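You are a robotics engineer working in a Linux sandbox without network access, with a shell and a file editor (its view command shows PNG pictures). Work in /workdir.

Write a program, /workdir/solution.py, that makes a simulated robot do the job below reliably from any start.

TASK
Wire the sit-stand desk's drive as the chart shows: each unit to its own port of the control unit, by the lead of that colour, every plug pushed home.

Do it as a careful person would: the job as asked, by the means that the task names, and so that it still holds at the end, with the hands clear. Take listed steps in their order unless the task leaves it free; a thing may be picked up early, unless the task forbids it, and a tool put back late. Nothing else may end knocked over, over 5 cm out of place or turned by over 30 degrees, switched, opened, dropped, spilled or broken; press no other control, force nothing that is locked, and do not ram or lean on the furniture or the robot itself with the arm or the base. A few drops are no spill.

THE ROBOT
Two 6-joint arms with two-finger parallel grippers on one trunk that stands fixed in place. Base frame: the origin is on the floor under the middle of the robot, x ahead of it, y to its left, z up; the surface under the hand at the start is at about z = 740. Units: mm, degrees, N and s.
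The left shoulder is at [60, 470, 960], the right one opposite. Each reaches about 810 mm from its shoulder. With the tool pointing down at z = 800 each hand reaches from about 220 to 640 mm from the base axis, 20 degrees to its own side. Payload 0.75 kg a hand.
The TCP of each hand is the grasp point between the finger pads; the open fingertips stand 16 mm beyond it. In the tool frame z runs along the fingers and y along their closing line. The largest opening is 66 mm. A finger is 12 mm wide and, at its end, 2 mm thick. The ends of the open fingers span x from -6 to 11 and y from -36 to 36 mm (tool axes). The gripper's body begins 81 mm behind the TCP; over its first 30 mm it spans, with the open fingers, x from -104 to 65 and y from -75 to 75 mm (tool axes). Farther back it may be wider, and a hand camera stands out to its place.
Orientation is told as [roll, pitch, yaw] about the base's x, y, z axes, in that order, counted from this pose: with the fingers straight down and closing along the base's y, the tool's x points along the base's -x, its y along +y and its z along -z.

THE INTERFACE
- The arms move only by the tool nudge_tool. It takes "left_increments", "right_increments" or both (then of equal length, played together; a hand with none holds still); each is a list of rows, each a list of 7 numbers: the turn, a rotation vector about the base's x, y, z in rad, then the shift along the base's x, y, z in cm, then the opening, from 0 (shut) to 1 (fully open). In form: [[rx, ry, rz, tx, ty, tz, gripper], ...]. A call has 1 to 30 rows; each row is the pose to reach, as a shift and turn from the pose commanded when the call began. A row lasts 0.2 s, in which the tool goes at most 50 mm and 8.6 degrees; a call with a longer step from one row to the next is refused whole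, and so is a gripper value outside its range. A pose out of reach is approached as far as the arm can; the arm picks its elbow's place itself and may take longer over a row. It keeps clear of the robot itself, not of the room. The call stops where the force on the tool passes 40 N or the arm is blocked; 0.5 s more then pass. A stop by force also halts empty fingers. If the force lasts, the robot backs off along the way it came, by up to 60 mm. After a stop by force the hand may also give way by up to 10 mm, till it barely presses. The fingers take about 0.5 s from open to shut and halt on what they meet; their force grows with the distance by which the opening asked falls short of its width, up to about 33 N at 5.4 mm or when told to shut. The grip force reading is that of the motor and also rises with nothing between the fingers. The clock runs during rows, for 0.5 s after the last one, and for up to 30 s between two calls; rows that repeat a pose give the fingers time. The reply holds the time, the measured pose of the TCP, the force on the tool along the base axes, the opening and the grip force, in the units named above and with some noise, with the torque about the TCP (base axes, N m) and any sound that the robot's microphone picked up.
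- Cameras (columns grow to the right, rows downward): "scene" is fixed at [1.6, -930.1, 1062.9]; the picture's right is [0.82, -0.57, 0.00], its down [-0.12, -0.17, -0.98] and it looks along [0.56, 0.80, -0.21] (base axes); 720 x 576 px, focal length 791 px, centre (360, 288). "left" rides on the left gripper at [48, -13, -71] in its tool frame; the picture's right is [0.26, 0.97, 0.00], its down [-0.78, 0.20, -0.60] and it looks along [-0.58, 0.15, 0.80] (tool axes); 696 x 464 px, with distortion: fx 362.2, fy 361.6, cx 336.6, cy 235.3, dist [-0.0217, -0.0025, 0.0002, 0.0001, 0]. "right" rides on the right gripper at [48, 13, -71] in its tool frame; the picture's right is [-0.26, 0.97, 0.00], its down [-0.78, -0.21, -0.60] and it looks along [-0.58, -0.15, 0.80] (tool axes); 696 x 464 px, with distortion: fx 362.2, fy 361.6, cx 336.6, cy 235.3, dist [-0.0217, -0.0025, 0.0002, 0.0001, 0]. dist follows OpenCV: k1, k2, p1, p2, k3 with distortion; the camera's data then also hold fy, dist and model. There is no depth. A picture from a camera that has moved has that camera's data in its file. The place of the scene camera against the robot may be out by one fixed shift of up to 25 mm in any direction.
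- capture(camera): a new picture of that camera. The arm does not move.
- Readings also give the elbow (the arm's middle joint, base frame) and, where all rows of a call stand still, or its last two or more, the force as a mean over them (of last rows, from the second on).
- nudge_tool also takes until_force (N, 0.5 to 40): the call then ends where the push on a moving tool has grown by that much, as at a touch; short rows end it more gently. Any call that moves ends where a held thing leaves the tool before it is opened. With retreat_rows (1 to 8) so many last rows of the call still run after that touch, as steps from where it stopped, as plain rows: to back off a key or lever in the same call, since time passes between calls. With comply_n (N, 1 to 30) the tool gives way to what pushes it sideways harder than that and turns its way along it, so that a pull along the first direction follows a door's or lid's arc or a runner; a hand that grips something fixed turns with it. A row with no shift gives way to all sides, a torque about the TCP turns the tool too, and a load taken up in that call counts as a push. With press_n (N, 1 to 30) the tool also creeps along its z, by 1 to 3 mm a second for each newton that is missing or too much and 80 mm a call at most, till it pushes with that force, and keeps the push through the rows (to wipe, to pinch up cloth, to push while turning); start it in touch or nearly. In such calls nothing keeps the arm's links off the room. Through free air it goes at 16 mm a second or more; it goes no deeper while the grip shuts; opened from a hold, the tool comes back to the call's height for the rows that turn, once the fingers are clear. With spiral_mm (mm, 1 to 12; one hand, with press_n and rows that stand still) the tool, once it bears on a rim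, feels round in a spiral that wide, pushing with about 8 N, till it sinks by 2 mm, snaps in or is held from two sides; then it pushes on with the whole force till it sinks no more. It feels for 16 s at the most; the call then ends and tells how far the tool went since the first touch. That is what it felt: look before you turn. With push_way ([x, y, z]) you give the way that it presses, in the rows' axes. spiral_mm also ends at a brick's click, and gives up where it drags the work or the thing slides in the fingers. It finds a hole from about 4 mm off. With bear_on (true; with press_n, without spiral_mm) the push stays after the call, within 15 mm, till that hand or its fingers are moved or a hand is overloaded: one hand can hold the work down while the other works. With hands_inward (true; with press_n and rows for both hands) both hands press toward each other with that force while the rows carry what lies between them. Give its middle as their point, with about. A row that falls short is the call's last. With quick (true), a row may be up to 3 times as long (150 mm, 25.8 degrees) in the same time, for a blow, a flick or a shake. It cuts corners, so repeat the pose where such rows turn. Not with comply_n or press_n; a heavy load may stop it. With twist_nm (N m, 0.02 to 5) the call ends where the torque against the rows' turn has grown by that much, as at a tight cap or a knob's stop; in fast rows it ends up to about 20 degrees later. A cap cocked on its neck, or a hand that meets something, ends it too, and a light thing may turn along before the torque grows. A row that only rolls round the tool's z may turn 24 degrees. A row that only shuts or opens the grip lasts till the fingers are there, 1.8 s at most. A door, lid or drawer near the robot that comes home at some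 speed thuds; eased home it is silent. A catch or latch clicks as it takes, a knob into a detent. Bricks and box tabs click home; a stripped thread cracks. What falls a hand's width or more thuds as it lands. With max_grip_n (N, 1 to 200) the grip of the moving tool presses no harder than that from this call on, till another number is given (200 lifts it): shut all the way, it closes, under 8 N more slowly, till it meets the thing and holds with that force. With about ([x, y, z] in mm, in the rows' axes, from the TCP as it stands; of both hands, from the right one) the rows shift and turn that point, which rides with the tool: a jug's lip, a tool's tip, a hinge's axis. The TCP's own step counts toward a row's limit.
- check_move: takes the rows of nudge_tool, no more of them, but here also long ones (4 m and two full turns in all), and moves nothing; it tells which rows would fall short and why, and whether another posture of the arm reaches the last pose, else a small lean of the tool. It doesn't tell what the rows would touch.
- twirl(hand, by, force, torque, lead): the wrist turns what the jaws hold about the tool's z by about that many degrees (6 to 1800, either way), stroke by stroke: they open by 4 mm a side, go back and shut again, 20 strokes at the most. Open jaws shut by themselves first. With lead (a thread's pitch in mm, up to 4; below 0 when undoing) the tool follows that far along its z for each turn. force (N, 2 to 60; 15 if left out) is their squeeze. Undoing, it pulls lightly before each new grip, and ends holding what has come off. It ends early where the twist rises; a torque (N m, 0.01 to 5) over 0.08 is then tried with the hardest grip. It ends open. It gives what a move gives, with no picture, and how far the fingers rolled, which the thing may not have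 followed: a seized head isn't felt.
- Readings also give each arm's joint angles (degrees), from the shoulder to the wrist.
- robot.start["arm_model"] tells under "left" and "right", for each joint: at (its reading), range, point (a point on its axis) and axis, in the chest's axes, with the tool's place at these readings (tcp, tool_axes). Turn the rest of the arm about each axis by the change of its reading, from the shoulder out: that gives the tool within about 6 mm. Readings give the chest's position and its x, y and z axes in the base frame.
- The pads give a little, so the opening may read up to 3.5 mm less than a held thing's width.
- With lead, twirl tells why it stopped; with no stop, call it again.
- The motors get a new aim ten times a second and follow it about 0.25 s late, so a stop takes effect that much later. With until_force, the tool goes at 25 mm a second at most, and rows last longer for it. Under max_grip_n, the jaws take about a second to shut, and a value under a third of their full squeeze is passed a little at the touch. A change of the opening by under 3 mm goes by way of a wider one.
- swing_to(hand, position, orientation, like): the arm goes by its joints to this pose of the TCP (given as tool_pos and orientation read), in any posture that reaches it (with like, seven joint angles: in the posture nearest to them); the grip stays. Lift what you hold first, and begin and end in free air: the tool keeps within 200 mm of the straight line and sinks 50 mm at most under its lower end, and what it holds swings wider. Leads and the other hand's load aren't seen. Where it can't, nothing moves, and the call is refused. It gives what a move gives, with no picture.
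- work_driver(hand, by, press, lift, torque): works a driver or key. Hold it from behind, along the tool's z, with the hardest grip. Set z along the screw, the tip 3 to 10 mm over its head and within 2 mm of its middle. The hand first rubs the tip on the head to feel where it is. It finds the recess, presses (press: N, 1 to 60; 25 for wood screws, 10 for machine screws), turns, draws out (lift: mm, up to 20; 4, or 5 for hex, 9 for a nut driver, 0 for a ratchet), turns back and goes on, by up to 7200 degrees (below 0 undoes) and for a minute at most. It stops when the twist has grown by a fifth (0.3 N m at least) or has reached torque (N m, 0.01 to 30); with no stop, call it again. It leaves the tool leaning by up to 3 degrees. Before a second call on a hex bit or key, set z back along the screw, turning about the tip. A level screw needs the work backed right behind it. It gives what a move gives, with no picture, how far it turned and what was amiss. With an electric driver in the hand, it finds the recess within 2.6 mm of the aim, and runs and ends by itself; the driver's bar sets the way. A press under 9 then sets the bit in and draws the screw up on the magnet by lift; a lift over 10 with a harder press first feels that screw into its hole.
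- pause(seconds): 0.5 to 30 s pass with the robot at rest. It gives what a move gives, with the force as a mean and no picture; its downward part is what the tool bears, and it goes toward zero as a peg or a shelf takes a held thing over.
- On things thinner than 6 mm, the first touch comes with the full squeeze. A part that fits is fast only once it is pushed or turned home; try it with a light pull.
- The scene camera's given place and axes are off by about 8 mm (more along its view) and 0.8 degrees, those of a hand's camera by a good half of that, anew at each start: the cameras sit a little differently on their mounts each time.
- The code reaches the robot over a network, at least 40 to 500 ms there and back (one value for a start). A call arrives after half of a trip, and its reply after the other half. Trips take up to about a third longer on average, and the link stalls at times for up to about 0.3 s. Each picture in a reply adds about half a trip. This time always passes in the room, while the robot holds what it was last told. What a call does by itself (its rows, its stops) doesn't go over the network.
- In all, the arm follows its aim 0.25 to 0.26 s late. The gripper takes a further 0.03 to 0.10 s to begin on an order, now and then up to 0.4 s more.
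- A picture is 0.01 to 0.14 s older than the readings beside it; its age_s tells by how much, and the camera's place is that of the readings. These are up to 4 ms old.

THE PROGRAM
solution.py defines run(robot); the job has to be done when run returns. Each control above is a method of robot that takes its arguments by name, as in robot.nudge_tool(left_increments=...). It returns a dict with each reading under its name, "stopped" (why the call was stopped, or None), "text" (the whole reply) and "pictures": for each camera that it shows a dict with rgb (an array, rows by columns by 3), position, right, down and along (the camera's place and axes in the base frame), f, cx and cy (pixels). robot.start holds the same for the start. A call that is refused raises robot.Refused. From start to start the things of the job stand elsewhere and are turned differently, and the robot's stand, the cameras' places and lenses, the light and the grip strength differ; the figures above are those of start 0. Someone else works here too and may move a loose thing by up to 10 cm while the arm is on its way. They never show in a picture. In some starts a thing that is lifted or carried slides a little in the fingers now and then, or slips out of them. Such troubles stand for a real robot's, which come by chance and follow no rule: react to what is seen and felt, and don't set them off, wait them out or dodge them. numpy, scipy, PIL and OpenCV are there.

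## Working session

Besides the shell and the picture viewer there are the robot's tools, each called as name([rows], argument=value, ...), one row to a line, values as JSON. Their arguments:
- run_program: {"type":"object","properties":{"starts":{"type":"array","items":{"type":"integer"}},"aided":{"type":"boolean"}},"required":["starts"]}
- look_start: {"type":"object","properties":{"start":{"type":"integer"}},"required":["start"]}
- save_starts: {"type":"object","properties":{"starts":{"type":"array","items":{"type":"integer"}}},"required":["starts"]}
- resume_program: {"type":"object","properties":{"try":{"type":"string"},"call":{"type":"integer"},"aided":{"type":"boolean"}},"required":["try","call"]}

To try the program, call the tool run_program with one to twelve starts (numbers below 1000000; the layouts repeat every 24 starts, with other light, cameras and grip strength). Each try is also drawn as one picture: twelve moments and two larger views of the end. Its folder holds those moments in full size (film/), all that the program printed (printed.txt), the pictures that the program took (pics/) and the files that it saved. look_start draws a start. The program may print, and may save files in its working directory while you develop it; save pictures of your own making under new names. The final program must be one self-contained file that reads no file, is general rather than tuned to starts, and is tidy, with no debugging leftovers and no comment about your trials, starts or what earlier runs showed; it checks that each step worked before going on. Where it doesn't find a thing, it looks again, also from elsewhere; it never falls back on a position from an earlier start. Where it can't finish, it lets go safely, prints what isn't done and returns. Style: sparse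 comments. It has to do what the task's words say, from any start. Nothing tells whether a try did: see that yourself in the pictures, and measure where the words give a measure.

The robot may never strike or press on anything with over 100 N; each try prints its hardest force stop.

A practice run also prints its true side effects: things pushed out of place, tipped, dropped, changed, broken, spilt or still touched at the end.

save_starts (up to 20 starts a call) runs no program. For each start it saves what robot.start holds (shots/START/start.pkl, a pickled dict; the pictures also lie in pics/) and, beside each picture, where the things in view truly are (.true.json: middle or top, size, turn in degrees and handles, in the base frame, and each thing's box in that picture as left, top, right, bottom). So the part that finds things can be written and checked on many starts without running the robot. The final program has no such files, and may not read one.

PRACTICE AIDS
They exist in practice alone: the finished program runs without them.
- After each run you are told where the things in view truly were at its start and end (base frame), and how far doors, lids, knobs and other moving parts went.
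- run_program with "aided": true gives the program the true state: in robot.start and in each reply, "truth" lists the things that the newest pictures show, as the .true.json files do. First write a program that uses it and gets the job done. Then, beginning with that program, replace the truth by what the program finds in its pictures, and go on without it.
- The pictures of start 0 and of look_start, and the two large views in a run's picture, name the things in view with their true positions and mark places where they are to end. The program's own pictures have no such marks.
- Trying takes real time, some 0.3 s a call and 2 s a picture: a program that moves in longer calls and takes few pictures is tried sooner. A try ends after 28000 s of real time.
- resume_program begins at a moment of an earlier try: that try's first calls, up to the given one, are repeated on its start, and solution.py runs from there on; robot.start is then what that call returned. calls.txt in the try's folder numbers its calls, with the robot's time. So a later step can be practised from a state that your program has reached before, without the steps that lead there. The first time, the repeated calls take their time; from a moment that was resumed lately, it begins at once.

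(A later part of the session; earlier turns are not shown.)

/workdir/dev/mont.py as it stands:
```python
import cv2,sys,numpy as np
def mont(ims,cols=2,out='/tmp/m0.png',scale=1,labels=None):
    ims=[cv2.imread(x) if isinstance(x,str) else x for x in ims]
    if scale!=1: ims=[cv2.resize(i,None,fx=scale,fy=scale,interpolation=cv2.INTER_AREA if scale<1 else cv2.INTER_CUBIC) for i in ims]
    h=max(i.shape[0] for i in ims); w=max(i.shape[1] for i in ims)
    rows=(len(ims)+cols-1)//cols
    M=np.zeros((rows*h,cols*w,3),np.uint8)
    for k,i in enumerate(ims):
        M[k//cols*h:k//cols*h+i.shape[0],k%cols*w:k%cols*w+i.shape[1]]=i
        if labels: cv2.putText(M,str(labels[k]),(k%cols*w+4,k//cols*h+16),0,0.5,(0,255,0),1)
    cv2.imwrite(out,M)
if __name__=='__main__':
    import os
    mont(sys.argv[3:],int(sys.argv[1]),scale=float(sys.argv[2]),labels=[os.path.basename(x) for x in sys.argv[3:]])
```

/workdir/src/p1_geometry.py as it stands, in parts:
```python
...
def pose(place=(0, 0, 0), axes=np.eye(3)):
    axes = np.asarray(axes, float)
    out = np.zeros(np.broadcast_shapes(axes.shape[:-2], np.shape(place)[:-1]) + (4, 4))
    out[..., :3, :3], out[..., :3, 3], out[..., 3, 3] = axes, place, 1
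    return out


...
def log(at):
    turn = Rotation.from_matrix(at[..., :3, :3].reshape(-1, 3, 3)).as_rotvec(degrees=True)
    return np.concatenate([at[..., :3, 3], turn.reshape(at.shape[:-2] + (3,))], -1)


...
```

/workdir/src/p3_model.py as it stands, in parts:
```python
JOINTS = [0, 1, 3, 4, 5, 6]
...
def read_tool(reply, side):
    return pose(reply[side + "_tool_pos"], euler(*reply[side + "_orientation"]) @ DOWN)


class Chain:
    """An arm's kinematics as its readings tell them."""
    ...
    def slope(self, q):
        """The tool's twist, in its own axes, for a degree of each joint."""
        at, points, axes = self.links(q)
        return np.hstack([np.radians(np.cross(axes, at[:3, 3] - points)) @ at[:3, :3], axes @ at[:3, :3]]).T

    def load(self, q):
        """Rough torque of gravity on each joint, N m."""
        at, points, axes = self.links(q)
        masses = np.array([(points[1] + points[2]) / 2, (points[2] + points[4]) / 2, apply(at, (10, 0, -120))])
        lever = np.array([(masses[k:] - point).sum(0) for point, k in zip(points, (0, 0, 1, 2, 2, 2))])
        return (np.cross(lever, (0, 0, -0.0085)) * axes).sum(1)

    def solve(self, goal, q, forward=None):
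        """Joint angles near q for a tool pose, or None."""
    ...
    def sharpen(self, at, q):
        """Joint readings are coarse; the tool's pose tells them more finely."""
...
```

```bash
cd /workdir; cat > /tmp/r.py <<'E'
exec(open('/workdir/dev/lib.py').read())
LOG,M=pickle.load(open('runs/006_start2/log.pkl','rb'))
keys=set()
for n,k,r in LOG: keys|=set(r)
print(keys)
for i in list(range(38,49))+list(range(70,80)):
    n,k,r=LOG[i]
    if n!='capture': print(i,r['clock'],r['left_tool_pos'],r['left_orientation'],r['left_contact_force'],r.get('left_mean force'),r['left_ft_torque'],r['left_finger_gap'])
E
python3 /tmp/r.py; cd runs/006_start2/pics; python3 ../../../dev/mont.py 4 0.72 034_left.png 045_left.png 051_left.png 057_left.png 063_left.png 085_left.png 091_left.png 096_left.png 102_left.png 125_left.png 135_left.png 141_left.png 157_right.png 166_right.png 172_right.png 179_right.png
```

```text
{'text', 'left_orientation', 'left_grip_force', "right joints allow a turn about the tool's z of", 'stopped in row 7 (right hand)', 'right_finger_gap', 'right_elbow', "left joints allow a turn about the tool's z of", 'taken', 'right_mean force', 'stopped', 'left_mean force', 'right_tool_pos', 'clock', 'chest axes', 'right_joint angles', 'right_grip_force', 'left_ft_torque', 'left_contact_force', 'right_ft_torque', 'right_orientation', 'left_elbow', 'left_joint angles', 'pictures', 'right_contact_force', 'chest position', 'arm_model', 'left_finger_gap', 'left_tool_pos'}
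38 73.9 [509.1, 51.2, 790.3] [-0.5, -24.1, 4.1] [-2.2, 0.9, -1.2] None [0.21, 0.1, 0.09] 18.9
39 76.0 [510.5, 50.4, 790.1] [-0.4, -23.9, 4.1] [-0.4, -1.3, -0.1] None [-0.06, 0.05, 0.07] 18.9
41 79.0 [513.5, 50.1, 790.3] [-0.5, -23.5, 4.4] [-5.3, 3.6, 0.2] None [-0.02, 0.2, 0.17] 18.9
42 81.5 [514.9, 49.8, 789.2] [-0.3, -23.4, 4.4] [-11.6, 10.3, 1.7] None [-0.2, -0.22, 0.02] 19.1
43 84.2 [516.2, 49.2, 787.5] [0.0, -23.0, 4.5] [-6.3, 2.4, 4.6] None [0.32, 0.01, 0.26] 19.1
45 86.1 [516.1, 49.6, 787.8] [0.1, -23.0, 4.4] [-0.7, 1.3, -0.9] [-0.48, -0.49, -1.09] [-0.15, -0.22, -0.11] 19.1
46 87.6 [516.7, 49.6, 787.5] [0.0, -23.2, 4.3] [11.0, -12.1, -3.0] [8.8, -10.21, -2.12] [0.2, 0.28, 0.14] 28.1
47 90.1 [508.1, 50.2, 838.7] [-0.2, -23.3, 4.4] [5.0, -3.9, -1.8] None [-0.31, -0.1, -0.09] 28.1
48 91.5 [507.8, 50.9, 838.1] [0.0, -23.2, 4.4] [9.3, -11.9, -1.1] [9.19, -10.46, -0.79] [0.21, 0.16, 0.04] 66.1
70 124.5 [511.5, 90.0, 791.6] [-1.1, -12.6, 4.3] [6.0, -6.3, -1.9] None [-0.21, -0.2, 0.01] 16.0
71 126.6 [512.2, 90.2, 792.3] [-0.9, -12.2, 3.7] [-17.3, 15.3, -3.1] None [-0.17, -0.14, -0.03] 16.0
73 129.4 [514.0, 89.4, 791.8] [-0.7, -12.0, 4.2] [0.4, -1.9, 0.6] None [0.16, 0.15, 0.16] 16.0
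74 131.9 [515.5, 89.2, 791.7] [-0.6, -11.7, 4.1] [-0.6, -1.2, 2.5] None [0.09, 0.29, 0.21] 16.0
75 134.6 [516.6, 88.7, 790.9] [-0.4, -11.4, 4.2] [-21.6, 17.0, 3.0] None [-0.15, -0.16, 0.15] 16.2
77 136.5 [516.5, 88.9, 790.9] [-0.4, -11.5, 4.3] [11.8, -11.6, 1.0] [9.54, -9.98, 1.73] [0.2, 0.21, 0.11] 16.2
78 137.9 [517.1, 88.8, 791.1] [-0.4, -11.6, 4.0] [-6.6, 5.3, -1.8] [1.84, -1.95, -1.32] [-0.28, -0.16, 0.02] 25.0
79 140.4 [508.7, 88.3, 842.9] [-0.7, -11.7, 3.9] [9.9, -10.0, -0.5] None [0.21, 0.15, 0.05] 25.0
```

View /tmp/m0.png

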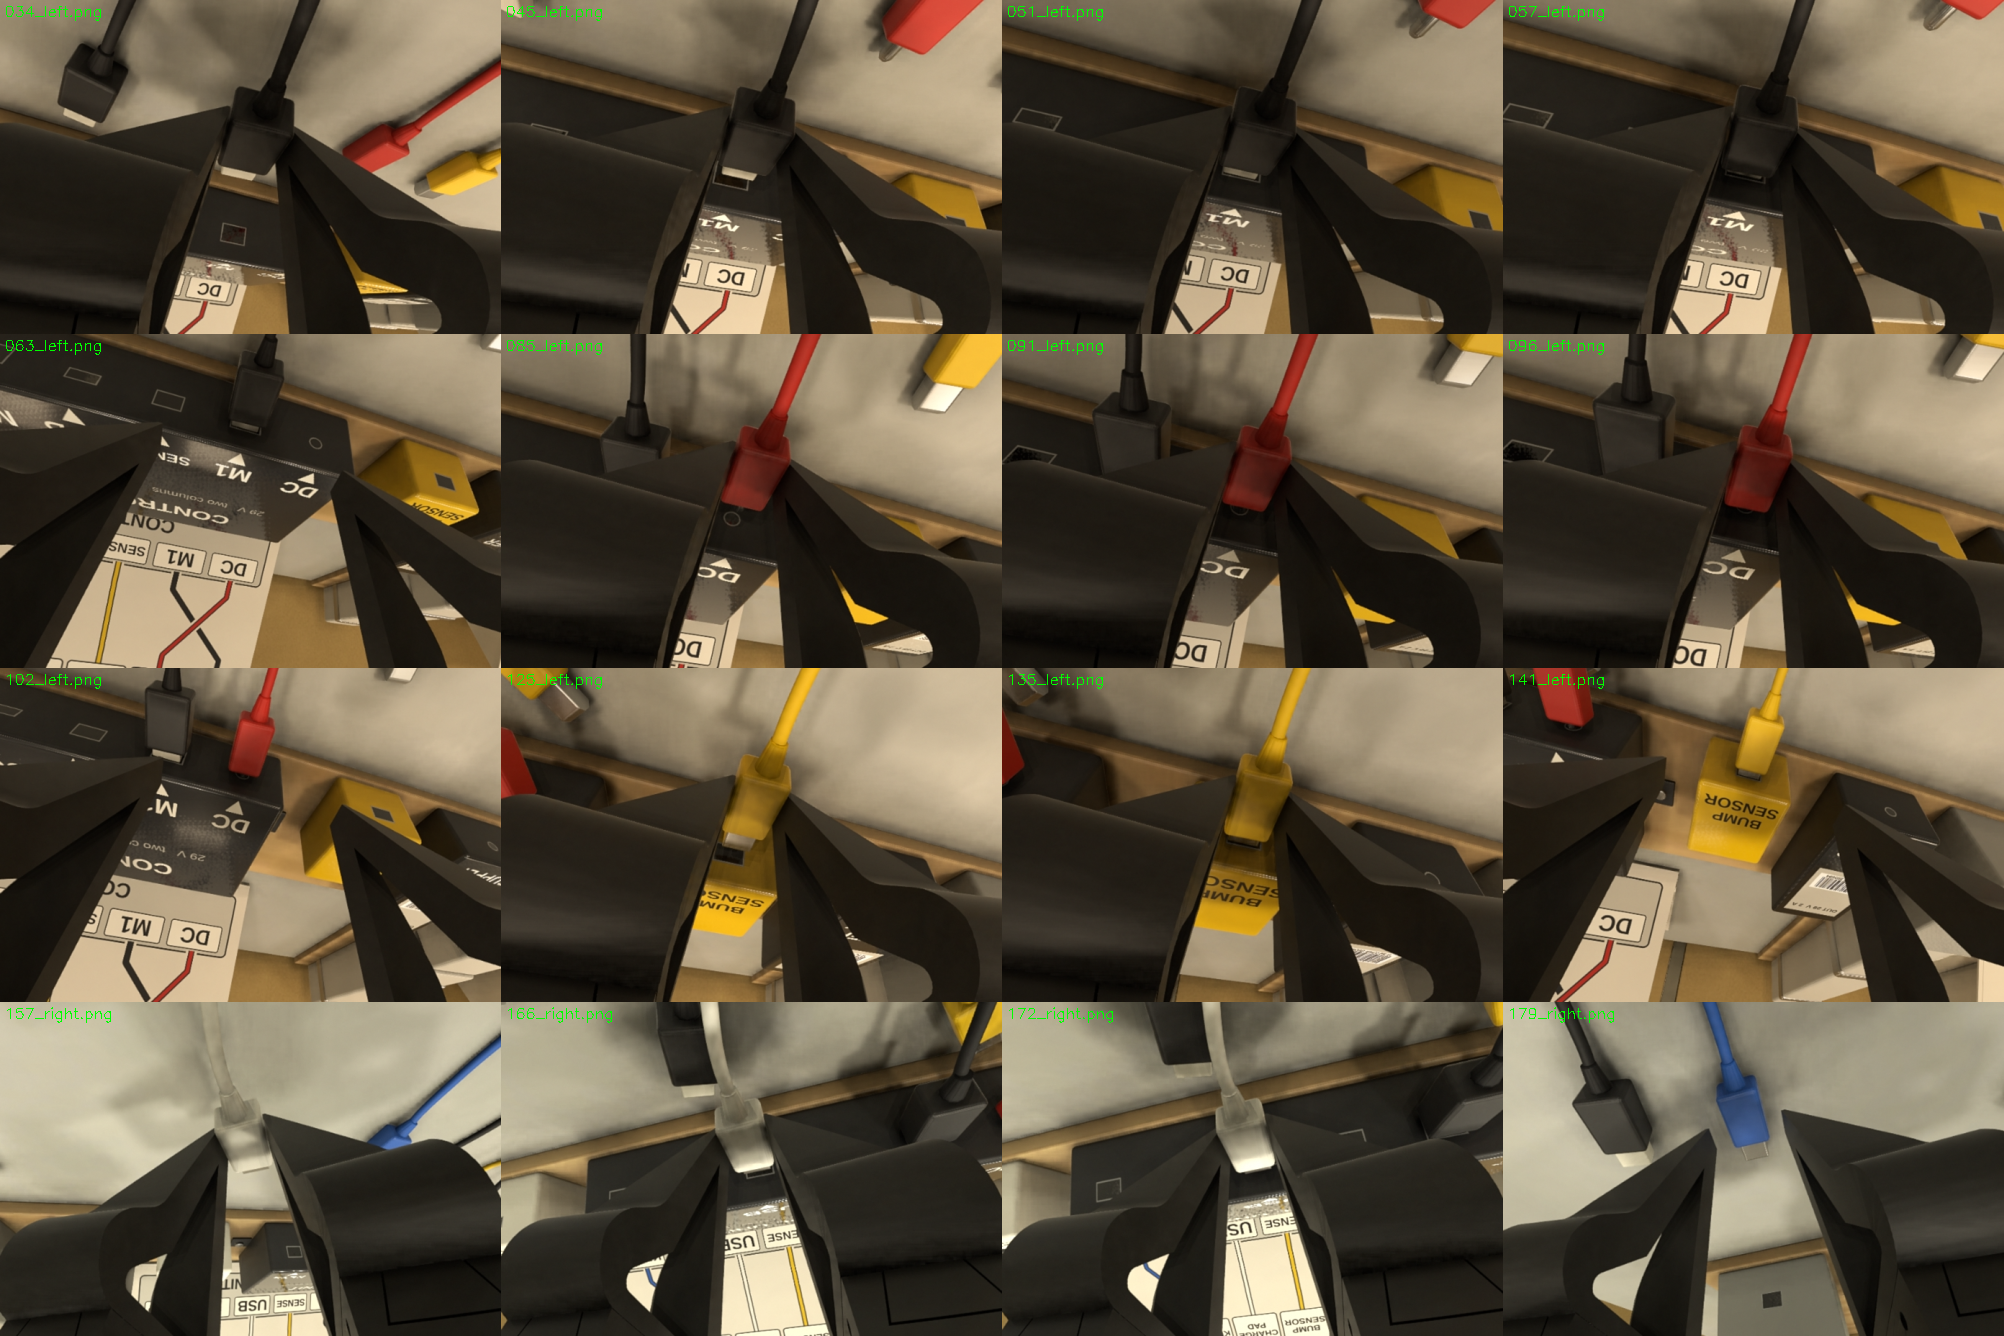

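```bash
cd /workdir; cat > solution.py <<'E'
def run(robot):
    def show(r):
        print(r['clock'],r['left_tool_pos'],r['left_orientation'],r['left_contact_force'],r.get('left_mean force'),r['left_ft_torque'],r['left_finger_gap'],[t for t in r['text'].split('\n') if not t.startswith(('left','right','chest','clock'))])
    for i in range(7):
        r=robot.nudge_tool(left_increments=[[0,0,0,.2,0,0.05,0],[0,0,0,.4,0,0.1,0]]+[[0,0,0,.4,0,0.1,0]]*3); show(r)
        robot.capture(camera='left')
        if r['stopped']: break
    r=robot.pause(seconds=1); show(r)
E
```

```text
(no output)
```

resume_program(try="006_start2", call=43)

```text
start 2: the program ran to its end; ended at 92 s after 9 calls; force stops 1, the hardest at 40 N; side effects: drive lead left b is still touched; picture: runs/007_start2/film.png
truly, at the start (base frame, mm): motor lead middle [293.0, 188.0, 742.0]; motor lead plug middle [390.0, 400.0, 748.0], turned -81.0 degrees; motor lead plug middle [449.0, 14.0, 748.0], turned -81.0 degrees; red lead middle [354.0, 227.0, 743.0]; red lead plug middle [454.0, 368.0, 746.0], turned -87.0 degrees; red lead plug middle [457.0, 89.0, 746.0], turned -92.0 degrees; yellow lead middle [365.0, 214.0, 743.0]; yellow lead plug middle [423.0, 302.0, 746.0], turned -87.0 degrees; yellow lead plug middle [452.0, 145.0, 746.0], turned -80.0 degrees; motor lead middle [301.0, -197.0, 742.0]; motor lead plug middle [370.0, -421.0, 748.0], turned -106.0 degrees; motor lead plug middle [480.0, -47.0, 748.0], turned -106.0 degrees; blue lead middle [305.0, -221.0, 743.0]; blue lead plug middle [390.0, -371.0, 746.0], turned -96.0 degrees; blue lead plug middle [421.0, -92.0, 746.0], turned -97.0 degrees; white lead middle [358.0, -298.0, 743.0]
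truly, at the end (base frame, mm): motor lead middle [320.0, 195.0, 748.0]; motor lead plug middle [390.0, 400.0, 748.0], turned -81.0 degrees; motor lead plug middle [510.0, 20.0, 782.0], turned -90.0 degrees; red lead middle [354.0, 227.0, 743.0]; red lead plug middle [454.0, 368.0, 746.0], turned -87.0 degrees; red lead plug middle [457.0, 89.0, 746.0], turned -92.0 degrees; yellow lead middle [365.0, 214.0, 743.0]; yellow lead plug middle [423.0, 302.0, 746.0], turned -87.0 degrees; yellow lead plug middle [452.0, 145.0, 746.0], turned -80.0 degrees; motor lead middle [301.0, -197.0, 742.0]; motor lead plug middle [370.0, -421.0, 748.0], turned -106.0 degrees; motor lead plug middle [480.0, -47.0, 748.0], turned -106.0 degrees; blue lead middle [305.0, -221.0, 743.0]; blue lead plug middle [390.0, -371.0, 746.0], turned -96.0 degrees; blue lead plug middle [421.0, -92.0, 746.0], turned -97.0 degrees; white lead middle [358.0, -298.0, 743.0]
84.8 [508.6, 35.6, 787.8] [-0.7, -22.8, 2.3] [-22.3, 18.5, -0.4] [-22.82, 17.98, -0.1] [-0.21, -0.15, -0.12] 18.7 []
86.8 [508.7, 33.2, 790.4] [-0.8, -22.6, 2.2] [-26.6, 20.9, 1.2] [-27.15, 21.76, 1.41] [-0.2, -0.15, -0.11] 18.7 []
88.6 [508.8, 29.3, 790.7] [-0.8, -22.4, 2.1] [-29.2, 22.6, 2.9] [-30.01, 22.98, 3.04] [-0.1, -0.13, -0.04] 18.7 []
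90.3 [508.5, 26.7, 791.0] [-0.8, -22.2, 1.9] [7.9, -8.5, 0.2] [-31.42, 24.28, 3.15] [0.3, 0.15, 0.09] 18.7 ['stops so far: 1, the hardest at 40 N', 'stopped in row 4 (left hand): the force on the tool passed its limit at 40 N (the readings are from after the stop); the commanded pose is now the measured one']
92.1 [508.4, 26.7, 790.9] [-0.9, -22.2, 1.9] [7.4, -8.2, -0.5] [6.32, -7.89, -0.07] [0.27, 0.23, 0.1] 18.7 ['stops so far: 1, the hardest at 40 N']
```

```bash
cd /workdir; cat >> dev/lib.py <<'E'
def torques(chain,r,side,mean=False):
    at=read_tool(r,side); q=chain.sharpen(at,np.array(r[side+'_joint angles'])[JOINTS]); S=chain.slope(q); R=at[:3,:3]
    F=np.array(r.get(side+'_mean force',r[side+'_contact_force']) if mean else r[side+'_contact_force']); T=np.array(r[side+'_ft_torque'])
    return q,-(S[:3].T@(R.T@F)*180/np.pi/1000+S[3:].T@(R.T@T))
def commands(LOG,side,chain):
    aim=read_tool(LOG[0][2],side); out={}
    for i,(n,k,r) in enumerate(LOG):
        if n=='nudge_tool' and side+'_increments' in k:
            row=np.array(k[side+'_increments'][-1]); aim=pose(aim[:3,3]+10*row[3:6],Rotation.from_rotvec(row[:3]).as_matrix()@aim[:3,:3])
            if r['stopped']: aim=read_tool(r,side)
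        if n!='capture': out[i]=chain.solve(aim,np.array(r[side+'_joint angles'])[JOINTS])
    return out
E
cat > /tmp/r.py <<'E'
exec(open('/workdir/dev/lib.py').read())
LOG,M=pickle.load(open('runs/006_start2/log.pkl','rb'))
st=LOG[0][2]
for side,rng in (('right',range(15,40)),('left',range(15,80))):
    ch=Chain(st['arm_model'][side],np.array(st['chest position'])); U=commands(LOG,side,ch)
    for i in rng:
        n,k,r=LOG[i]
        if n=='capture': continue
        q,t=torques(ch,r,side); print(i,r['clock'],q,U[i]-q if U[i] is not None else None,t)
E
python3 /tmp/r.py
```

```text
15 38.4 [  6.49 -17.68 124.59   0.15  71.38   8.78] [ 0.82  0.47  0.02 -0.72 -0.52  1.15] [ 0.05 -0.18  0.21  0.17  0.07  0.04]
17 40.8 [  6.51 -17.66 124.57   0.15  71.38   8.8 ] [ 0.8   0.45  0.04 -0.72 -0.51  1.13] [-0.01 -0.02  0.36  0.13  0.08  0.07]
18 42.3 [  6.44 -17.67 124.58   0.25  71.37   8.71] [ 0.86  0.46  0.03 -0.82 -0.5   1.23] [ 0.18 -0.18  0.19  0.21  0.06  0.04]
19 43.7 [  6.44 -17.67 124.58   0.25  71.37   8.71] [ 0.86  0.46  0.03 -0.82 -0.5   1.23] [-0.1  -0.11  0.57  0.03  0.35  0.06]
20 45.2 [  6.46 -17.67 124.58   0.25  71.37   8.73] [ 0.84  0.46  0.03 -0.82 -0.5   1.21] [ 0.18 -0.09 -0.02  0.23 -0.1   0.03]
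22 47.8 [  6.47 -17.67 124.57   0.25  71.39   8.64] [ 0.84  0.47  0.05 -0.82 -0.52  1.3 ] [-0.03 -0.22 -0.11  0.11 -0.05  0.04]
23 49.5 [  6.47 -17.68 124.57   0.25  71.38   8.64] [ 0.84  0.47  0.04 -0.82 -0.51  1.3 ] [ 0.07 -0.13  0.17  0.06  0.08 -0.01]
24 50.9 [  6.48 -17.64 124.58   0.25  71.34   8.65] [ 0.82  0.44  0.03 -0.82 -0.47  1.28] [-0.07  0.01  0.28 -0.01  0.06  0.02]
25 52.4 [  6.48 -17.64 124.58   0.25  71.34   8.65] [ 0.82  0.44  0.03 -0.82 -0.47  1.28] [ 0.19 -0.11  0.17  0.19  0.15 -0.01]
26 54.5 [  6.49 -17.7  124.63   0.23  71.26   8.67] [ 0.81  0.5  -0.02 -0.8  -0.39  1.27] [-0.43 -0.2   0.17 -0.2   0.17  0.05]
28 57.3 [  6.49 -17.7  124.63   0.23  71.26   8.67] [ 0.81  0.5  -0.02 -0.8  -0.39  1.27] [-0.06 -0.31 -0.15  0.02  0.02  0.05]
29 59.0 [  6.49 -17.7  124.63   0.24  71.25   8.76] [ 0.81  0.5  -0.02 -0.81 -0.39  1.18] [-0.11 -0.25 -0.02 -0.05  0.13  0.01]
30 60.4 [  6.49 -17.71 124.62   0.24  71.27   8.76] [ 0.81  0.5  -0.01 -0.81 -0.41  1.18] [-0.01 -0.23  0.17  0.03  0.22  0.  ]
32 63.1 [  6.49 -17.69 124.6    0.24  71.27   8.76] [ 0.82  0.49  0.01 -0.81 -0.4   1.18] [-0.08 -0.15  0.03 -0.01  0.09  0.  ]
33 65.0 [  6.49 -17.69 124.6    0.24  71.27   8.76] [ 0.82  0.49  0.01 -0.81 -0.4   1.18] [ 0.1  -0.02  0.12  0.11  0.05  0.02]
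34 66.9 [  6.49 -17.69 124.6    0.24  71.27   8.76] [ 0.82  0.49  0.01 -0.81 -0.4   1.18] [-0.14 -0.08  0.11 -0.01  0.11  0.03]
36 69.4 [  6.49 -17.69 124.6    0.24  71.27   8.75] [ 0.82  0.49  0.01 -0.81 -0.4   1.18] [-0.09  0.14  0.29  0.    0.06  0.02]
37 71.4 [  6.49 -17.69 124.6    0.24  71.27   8.75] [ 0.82  0.49  0.01 -0.81 -0.4   1.18] [-0.11 -0.06  0.13 -0.04  0.1   0.  ]
38 73.9 [  6.51 -17.7  124.59   0.24  71.29   8.77] [ 0.8   0.49  0.03 -0.81 -0.42  1.16] [-0.06 -0.23 -0.    0.    0.13  0.03]
39 76.0 [  6.51 -17.7  124.59   0.24  71.29   8.77] [ 0.8   0.49  0.03 -0.81 -0.42  1.16] [0.1  0.12 0.18 0.09 0.02 0.01]
15 38.4 [ 56.73  50.81  59.27 -24.71  62.02  76.74] [ 0.06  0.64 -2.21  0.26  1.03 -0.45] [ 1.03 -1.15 -2.71 -0.22 -1.77 -0.04]
17 40.8 [ 56.7   55.11  59.25 -25.79  58.11  80.39] [ 0.06  1.26 -3.19  0.67  1.87 -1.  ] [ 0.36  1.46  1.08  0.22  0.11 -0.05]
18 42.3 [ 56.41  55.8   57.74 -25.18  59.3   79.51] [ 0.05  1.1  -2.94  0.43  1.47 -0.6 ] [0.07 1.39 2.05 0.44 0.99 0.02]
19 43.7 [ 56.65  55.79  57.86 -25.3   59.04  79.56] [-0.16  1.07 -2.81  0.46  1.55 -0.49] [-0.22  1.14  1.84  0.41  0.93  0.07]
20 45.2 [ 56.39  55.76  57.79 -25.2   59.31  79.61] [ 0.01  1.1  -2.58  0.33  1.25 -0.42] [ 1.13 -1.34 -4.35 -0.52 -3.16 -0.09]
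22 47.8 [ 56.28  56.69  58.11 -25.39  58.21  79.87] [ 0.02  1.05 -2.61  0.19  1.42 -0.07] [ 0.88 -0.13 -1.83 -0.17 -1.44 -0.07]
23 49.5 [ 56.32  57.05  58.63 -25.88  57.5   80.76] [ 0.01  1.19 -3.12  0.44  1.7  -0.46] [ 0.77 -2.07 -4.47 -0.59 -2.88 -0.04]
24 50.9 [ 56.3   57.59  58.27 -25.98  57.46  80.96] [ 0.03  1.15 -3.02  0.48  1.55 -0.52] [ 0.92 -0.73 -3.65 -0.28 -2.84 -0.01]
25 52.4 [ 56.33  57.62  58.07 -25.9   57.47  80.97] [-0.    1.12 -2.81  0.41  1.53 -0.54] [ 0.29  0.59 -0.27  0.15 -0.62  0.03]
26 54.5 [ 56.34  55.29  57.78 -24.79  60.69  78.89] [-0.   -0.19 -2.54  0.33  1.49 -0.25] [-0.9  -1.98 -0.4  -0.46  0.75 -0.04]
28 57.3 [ 51.84  49.59  66.86 -22.91  51.96  67.09] [-0.01  0.16 -2.51  0.21  1.31 -0.22] [-0.48 -0.24  1.91  0.01  1.44 -0.05]
29 59.0 [ 50.86  50.3   64.74 -22.12  52.67  65.55] [ 0.12  0.47 -2.55  0.02  1.29 -0.16] [ 0.97 -2.07 -2.65 -0.12 -1.3   0.  ]
30 60.4 [ 51.07  50.92  64.24 -22.41  53.01  65.49] [ 0.01  0.06 -2.05 -0.02  0.91 -0.05] [ 0.32 -2.55 -2.97 -0.28 -1.26  0.03]
32 63.1 [ 50.29  52.49  61.63 -22.78  53.43  65.5 ] [-0.03  0.06 -2.2  -0.05  1.07  0.03] [ 0.16 -2.71 -3.02 -0.36 -1.27  0.  ]
33 65.0 [ 49.75  53.15  60.2  -22.43  53.46  64.64] [-0.03  0.15 -2.49 -0.06  1.64 -0.07] [-0.95  0.42  3.46  0.14  2.6  -0.01]
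34 66.9 [ 49.43  53.5   59.14 -22.34  54.52  64.17] [-0.04  0.4  -2.8   0.09  1.42 -0.25] [-0.25 -1.61 -1.23 -0.15 -0.39  0.04]
36 69.4 [ 49.44  53.8   58.24 -23.18  54.22  64.64] [-0.02  0.58 -2.42 -0.25  1.39  0.21] [ 1.07 -1.71 -3.43 -0.13 -2.15  0.03]
37 71.4 [ 49.28  54.95  57.84 -23.56  54.08  64.78] [-0.09  0.06 -2.82  0.17  1.83 -0.19] [-1.6  -0.21  2.94 -0.03  2.57 -0.01]
38 73.9 [ 48.97  55.42  55.8  -22.88  55.57  63.78] [-0.21  0.19 -2.52 -0.03  1.15 -0.23] [-0.43 -1.32 -1.24 -0.26 -0.65  0.01]
39 76.0 [ 48.89  55.97  54.7  -22.56  56.23  63.35] [-0.44  0.31 -2.75 -0.08  0.97 -0.46] [-0.68  0.07  0.19 -0.26  0.18 -0.09]
41 79.0 [ 48.58  56.66  53.15 -21.86  57.09  62.69] [-0.45  0.34 -2.62 -0.47  0.61 -0.48] [-0.42 -1.05 -1.82 -0.58 -1.27 -0.16]
42 81.5 [ 48.51  57.28  52.09 -21.74  57.72  62.42] [-0.68  0.43 -2.99 -0.32  0.52 -0.88] [-0.17 -1.29 -3.5  -0.49 -2.56 -0.1 ]
43 84.2 [ 48.42  58.22  50.46 -21.34  58.82  62.02] [-0.89  0.24 -2.84 -0.43 -0.01 -1.15] [-1.3   1.56 -0.4  -0.23 -1.21 -0.11]
45 86.1 [ 48.41  58.14  50.54 -21.36  58.87  61.92] [-0.07  0.33 -2.68 -0.04  1.52 -0.05] [ 0.19 -0.54 -0.44  0.07 -0.05  0.04]
46 87.6 [ 48.39  58.1   50.75 -21.53  58.5   61.95] [-0.05  0.37 -2.88  0.12  1.89 -0.08] [-0.76  0.63  3.26  0.07  2.68 -0.04]
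47 90.1 [ 48.99  51.98  52.63 -20.8   62.47  60.91] [ 0.11  0.38 -2.65  0.05  1.74 -0.18] [ 0.26 -0.05  1.3   0.09  1.41 -0.04]
48 91.5 [ 48.99  52.    52.7  -20.84  62.59  60.95] [ 0.11  0.36 -2.73  0.08  1.63 -0.23] [-1.39  0.91  3.28  0.05  2.64  0.05]
50 95.2 [ 46.74  40.62  73.95 -11.26  56.14  53.62] [ 0.25  0.32 -1.95 -0.28  1.18  0.28] [ 0.61 -0.08  1.33  0.34  0.82  0.05]
52 97.6 [ 46.9   45.63  76.01 -12.42  49.28  55.33] [ 0.18  0.23 -1.68 -0.21  0.96  0.22] [ 0.49 -0.41  0.22  0.04  0.25 -0.05]
54 99.9 [ 46.78  46.71  76.39 -12.83  47.84  55.63] [ 0.18 -0.   -1.73 -0.37  1.27  0.53] [-0.46 -0.22  1.54  0.1   1.23  0.06]
55 101.4 [ 46.77  46.99  76.43 -13.14  47.42  56.36] [ 0.19  0.14 -1.79 -0.3   1.33  0.19] [-0.16 -0.08  1.47 -0.    1.29 -0.04]
56 103.0 [ 46.77  47.37  76.7  -13.29  47.18  56.28] [ 0.19  0.24 -2.08 -0.24  1.23  0.3 ] [-0.41 -0.48  1.4   0.05  0.96  0.02]
57 104.5 [ 46.78  47.38  76.68 -13.29  47.19  56.28] [ 0.18  0.23 -2.06 -0.24  1.22  0.3 ] [-0.58  1.36  2.21  0.1   0.97  0.04]
58 106.6 [ 46.81  43.43  76.47 -12.53  51.31  54.92] [ 0.17  0.31 -2.   -0.17  1.01  0.35] [-0.29 -1.03 -0.68 -0.06 -0.06  0.06]
60 109.2 [ 46.27  46.27  71.01 -12.23  54.33  56.98] [ 0.21  0.35 -2.27 -0.09  1.16  0.15] [ 0.02 -1.44 -0.75 -0.16 -0.06 -0.03]
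61 111.1 [ 45.64  47.66  68.24 -11.73  55.5   55.66] [ 0.08  0.38 -2.46 -0.24  1.12  0.26] [-0.58 -1.09 -0.3  -0.28  0.06 -0.03]
62 112.5 [ 45.56  47.86  67.76 -11.85  55.62  55.49] [ 0.05  0.24 -2.15 -0.15  1.05  0.34] [-0.14 -1.7  -2.87 -0.2  -1.47  0.02]
64 115.1 [ 44.63  49.84  64.15 -10.91  57.22  54.1 ] [-0.04  0.12 -2.27 -0.11  1.19  0.21] [ 0.25 -2.55 -2.76 -0.17 -1.1   0.01]
65 117.0 [ 44.01  50.49  62.14 -10.31  58.24  53.25] [ 0.04  0.28 -2.13 -0.44  1.07  0.27] [ 0.48 -1.76 -2.78  0.02 -1.55  0.02]
66 118.8 [ 43.78  51.16  61.11 -10.47  58.66  53.06] [ 0.02  0.33 -2.3  -0.35  1.15  0.01] [ 0.15 -2.42 -3.47 -0.14 -1.8   0.01]
68 120.8 [ 43.46  51.67  59.98 -10.26  59.13  52.06] [ 0.02  0.42 -2.35 -0.13  1.21 -0.06] [ 0.27 -1.49 -1.67  0.06 -0.89  0.06]
69 122.2 [43.3  52.69 58.69 -9.96 59.76 51.61] [-0.03 -0.01 -2.14 -0.21  1.09 -0.08] [-0.57  0.68  2.86 -0.12  2.07 -0.06]
70 124.5 [42.91 53.3  57.21 -9.7  60.43 51.18] [-0.02  0.06 -2.32 -0.3   1.16 -0.27] [-0.56  0.63  2.3  -0.07  1.94 -0.05]
71 126.6 [42.76 53.61 56.39 -9.32 61.25 50.19] [-0.15  0.49 -2.96 -0.55  0.99  0.26] [ 0.32 -5.48 -7.63 -0.41 -4.41 -0.01]
73 129.4 [42.72 54.4  54.88 -9.3  62.29 50.54] [-0.27  0.13 -2.29 -0.53  0.39 -0.33] [-0.55  0.4   0.44 -0.2   0.1  -0.12]
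74 131.9 [42.58 54.96 53.75 -9.02 63.09 50.09] [-0.4   0.35 -2.72 -0.68  0.29 -0.35] [-0.57  1.27  0.62 -0.35 -0.14 -0.19]
75 134.6 [42.52 55.63 52.54 -8.88 63.96 49.99] [-0.61  0.5  -3.13 -0.69  0.16 -0.72] [-0.32 -2.64 -6.77 -0.57 -5.11 -0.18]
77 136.5 [42.54 55.54 52.72 -8.98 63.83 50.17] [ 0.01  0.3  -2.38 -0.17  1.18 -0.18] [-0.69  3.1   4.81  0.04  3.   -0.07]
78 137.9 [42.52 55.56 52.67 -9.02 63.75 49.86] [ 0.03  0.28 -2.33 -0.14  1.27  0.12] [-0.07 -2.19 -2.7  -0.32 -1.4  -0.08]
79 140.4 [43.08 49.74 53.76 -8.64 68.19 49.5 ] [ 0.15  0.14 -1.81 -0.34  1.08  0.17] [-0.66  1.1   3.32  0.02  2.51 -0.01]
```

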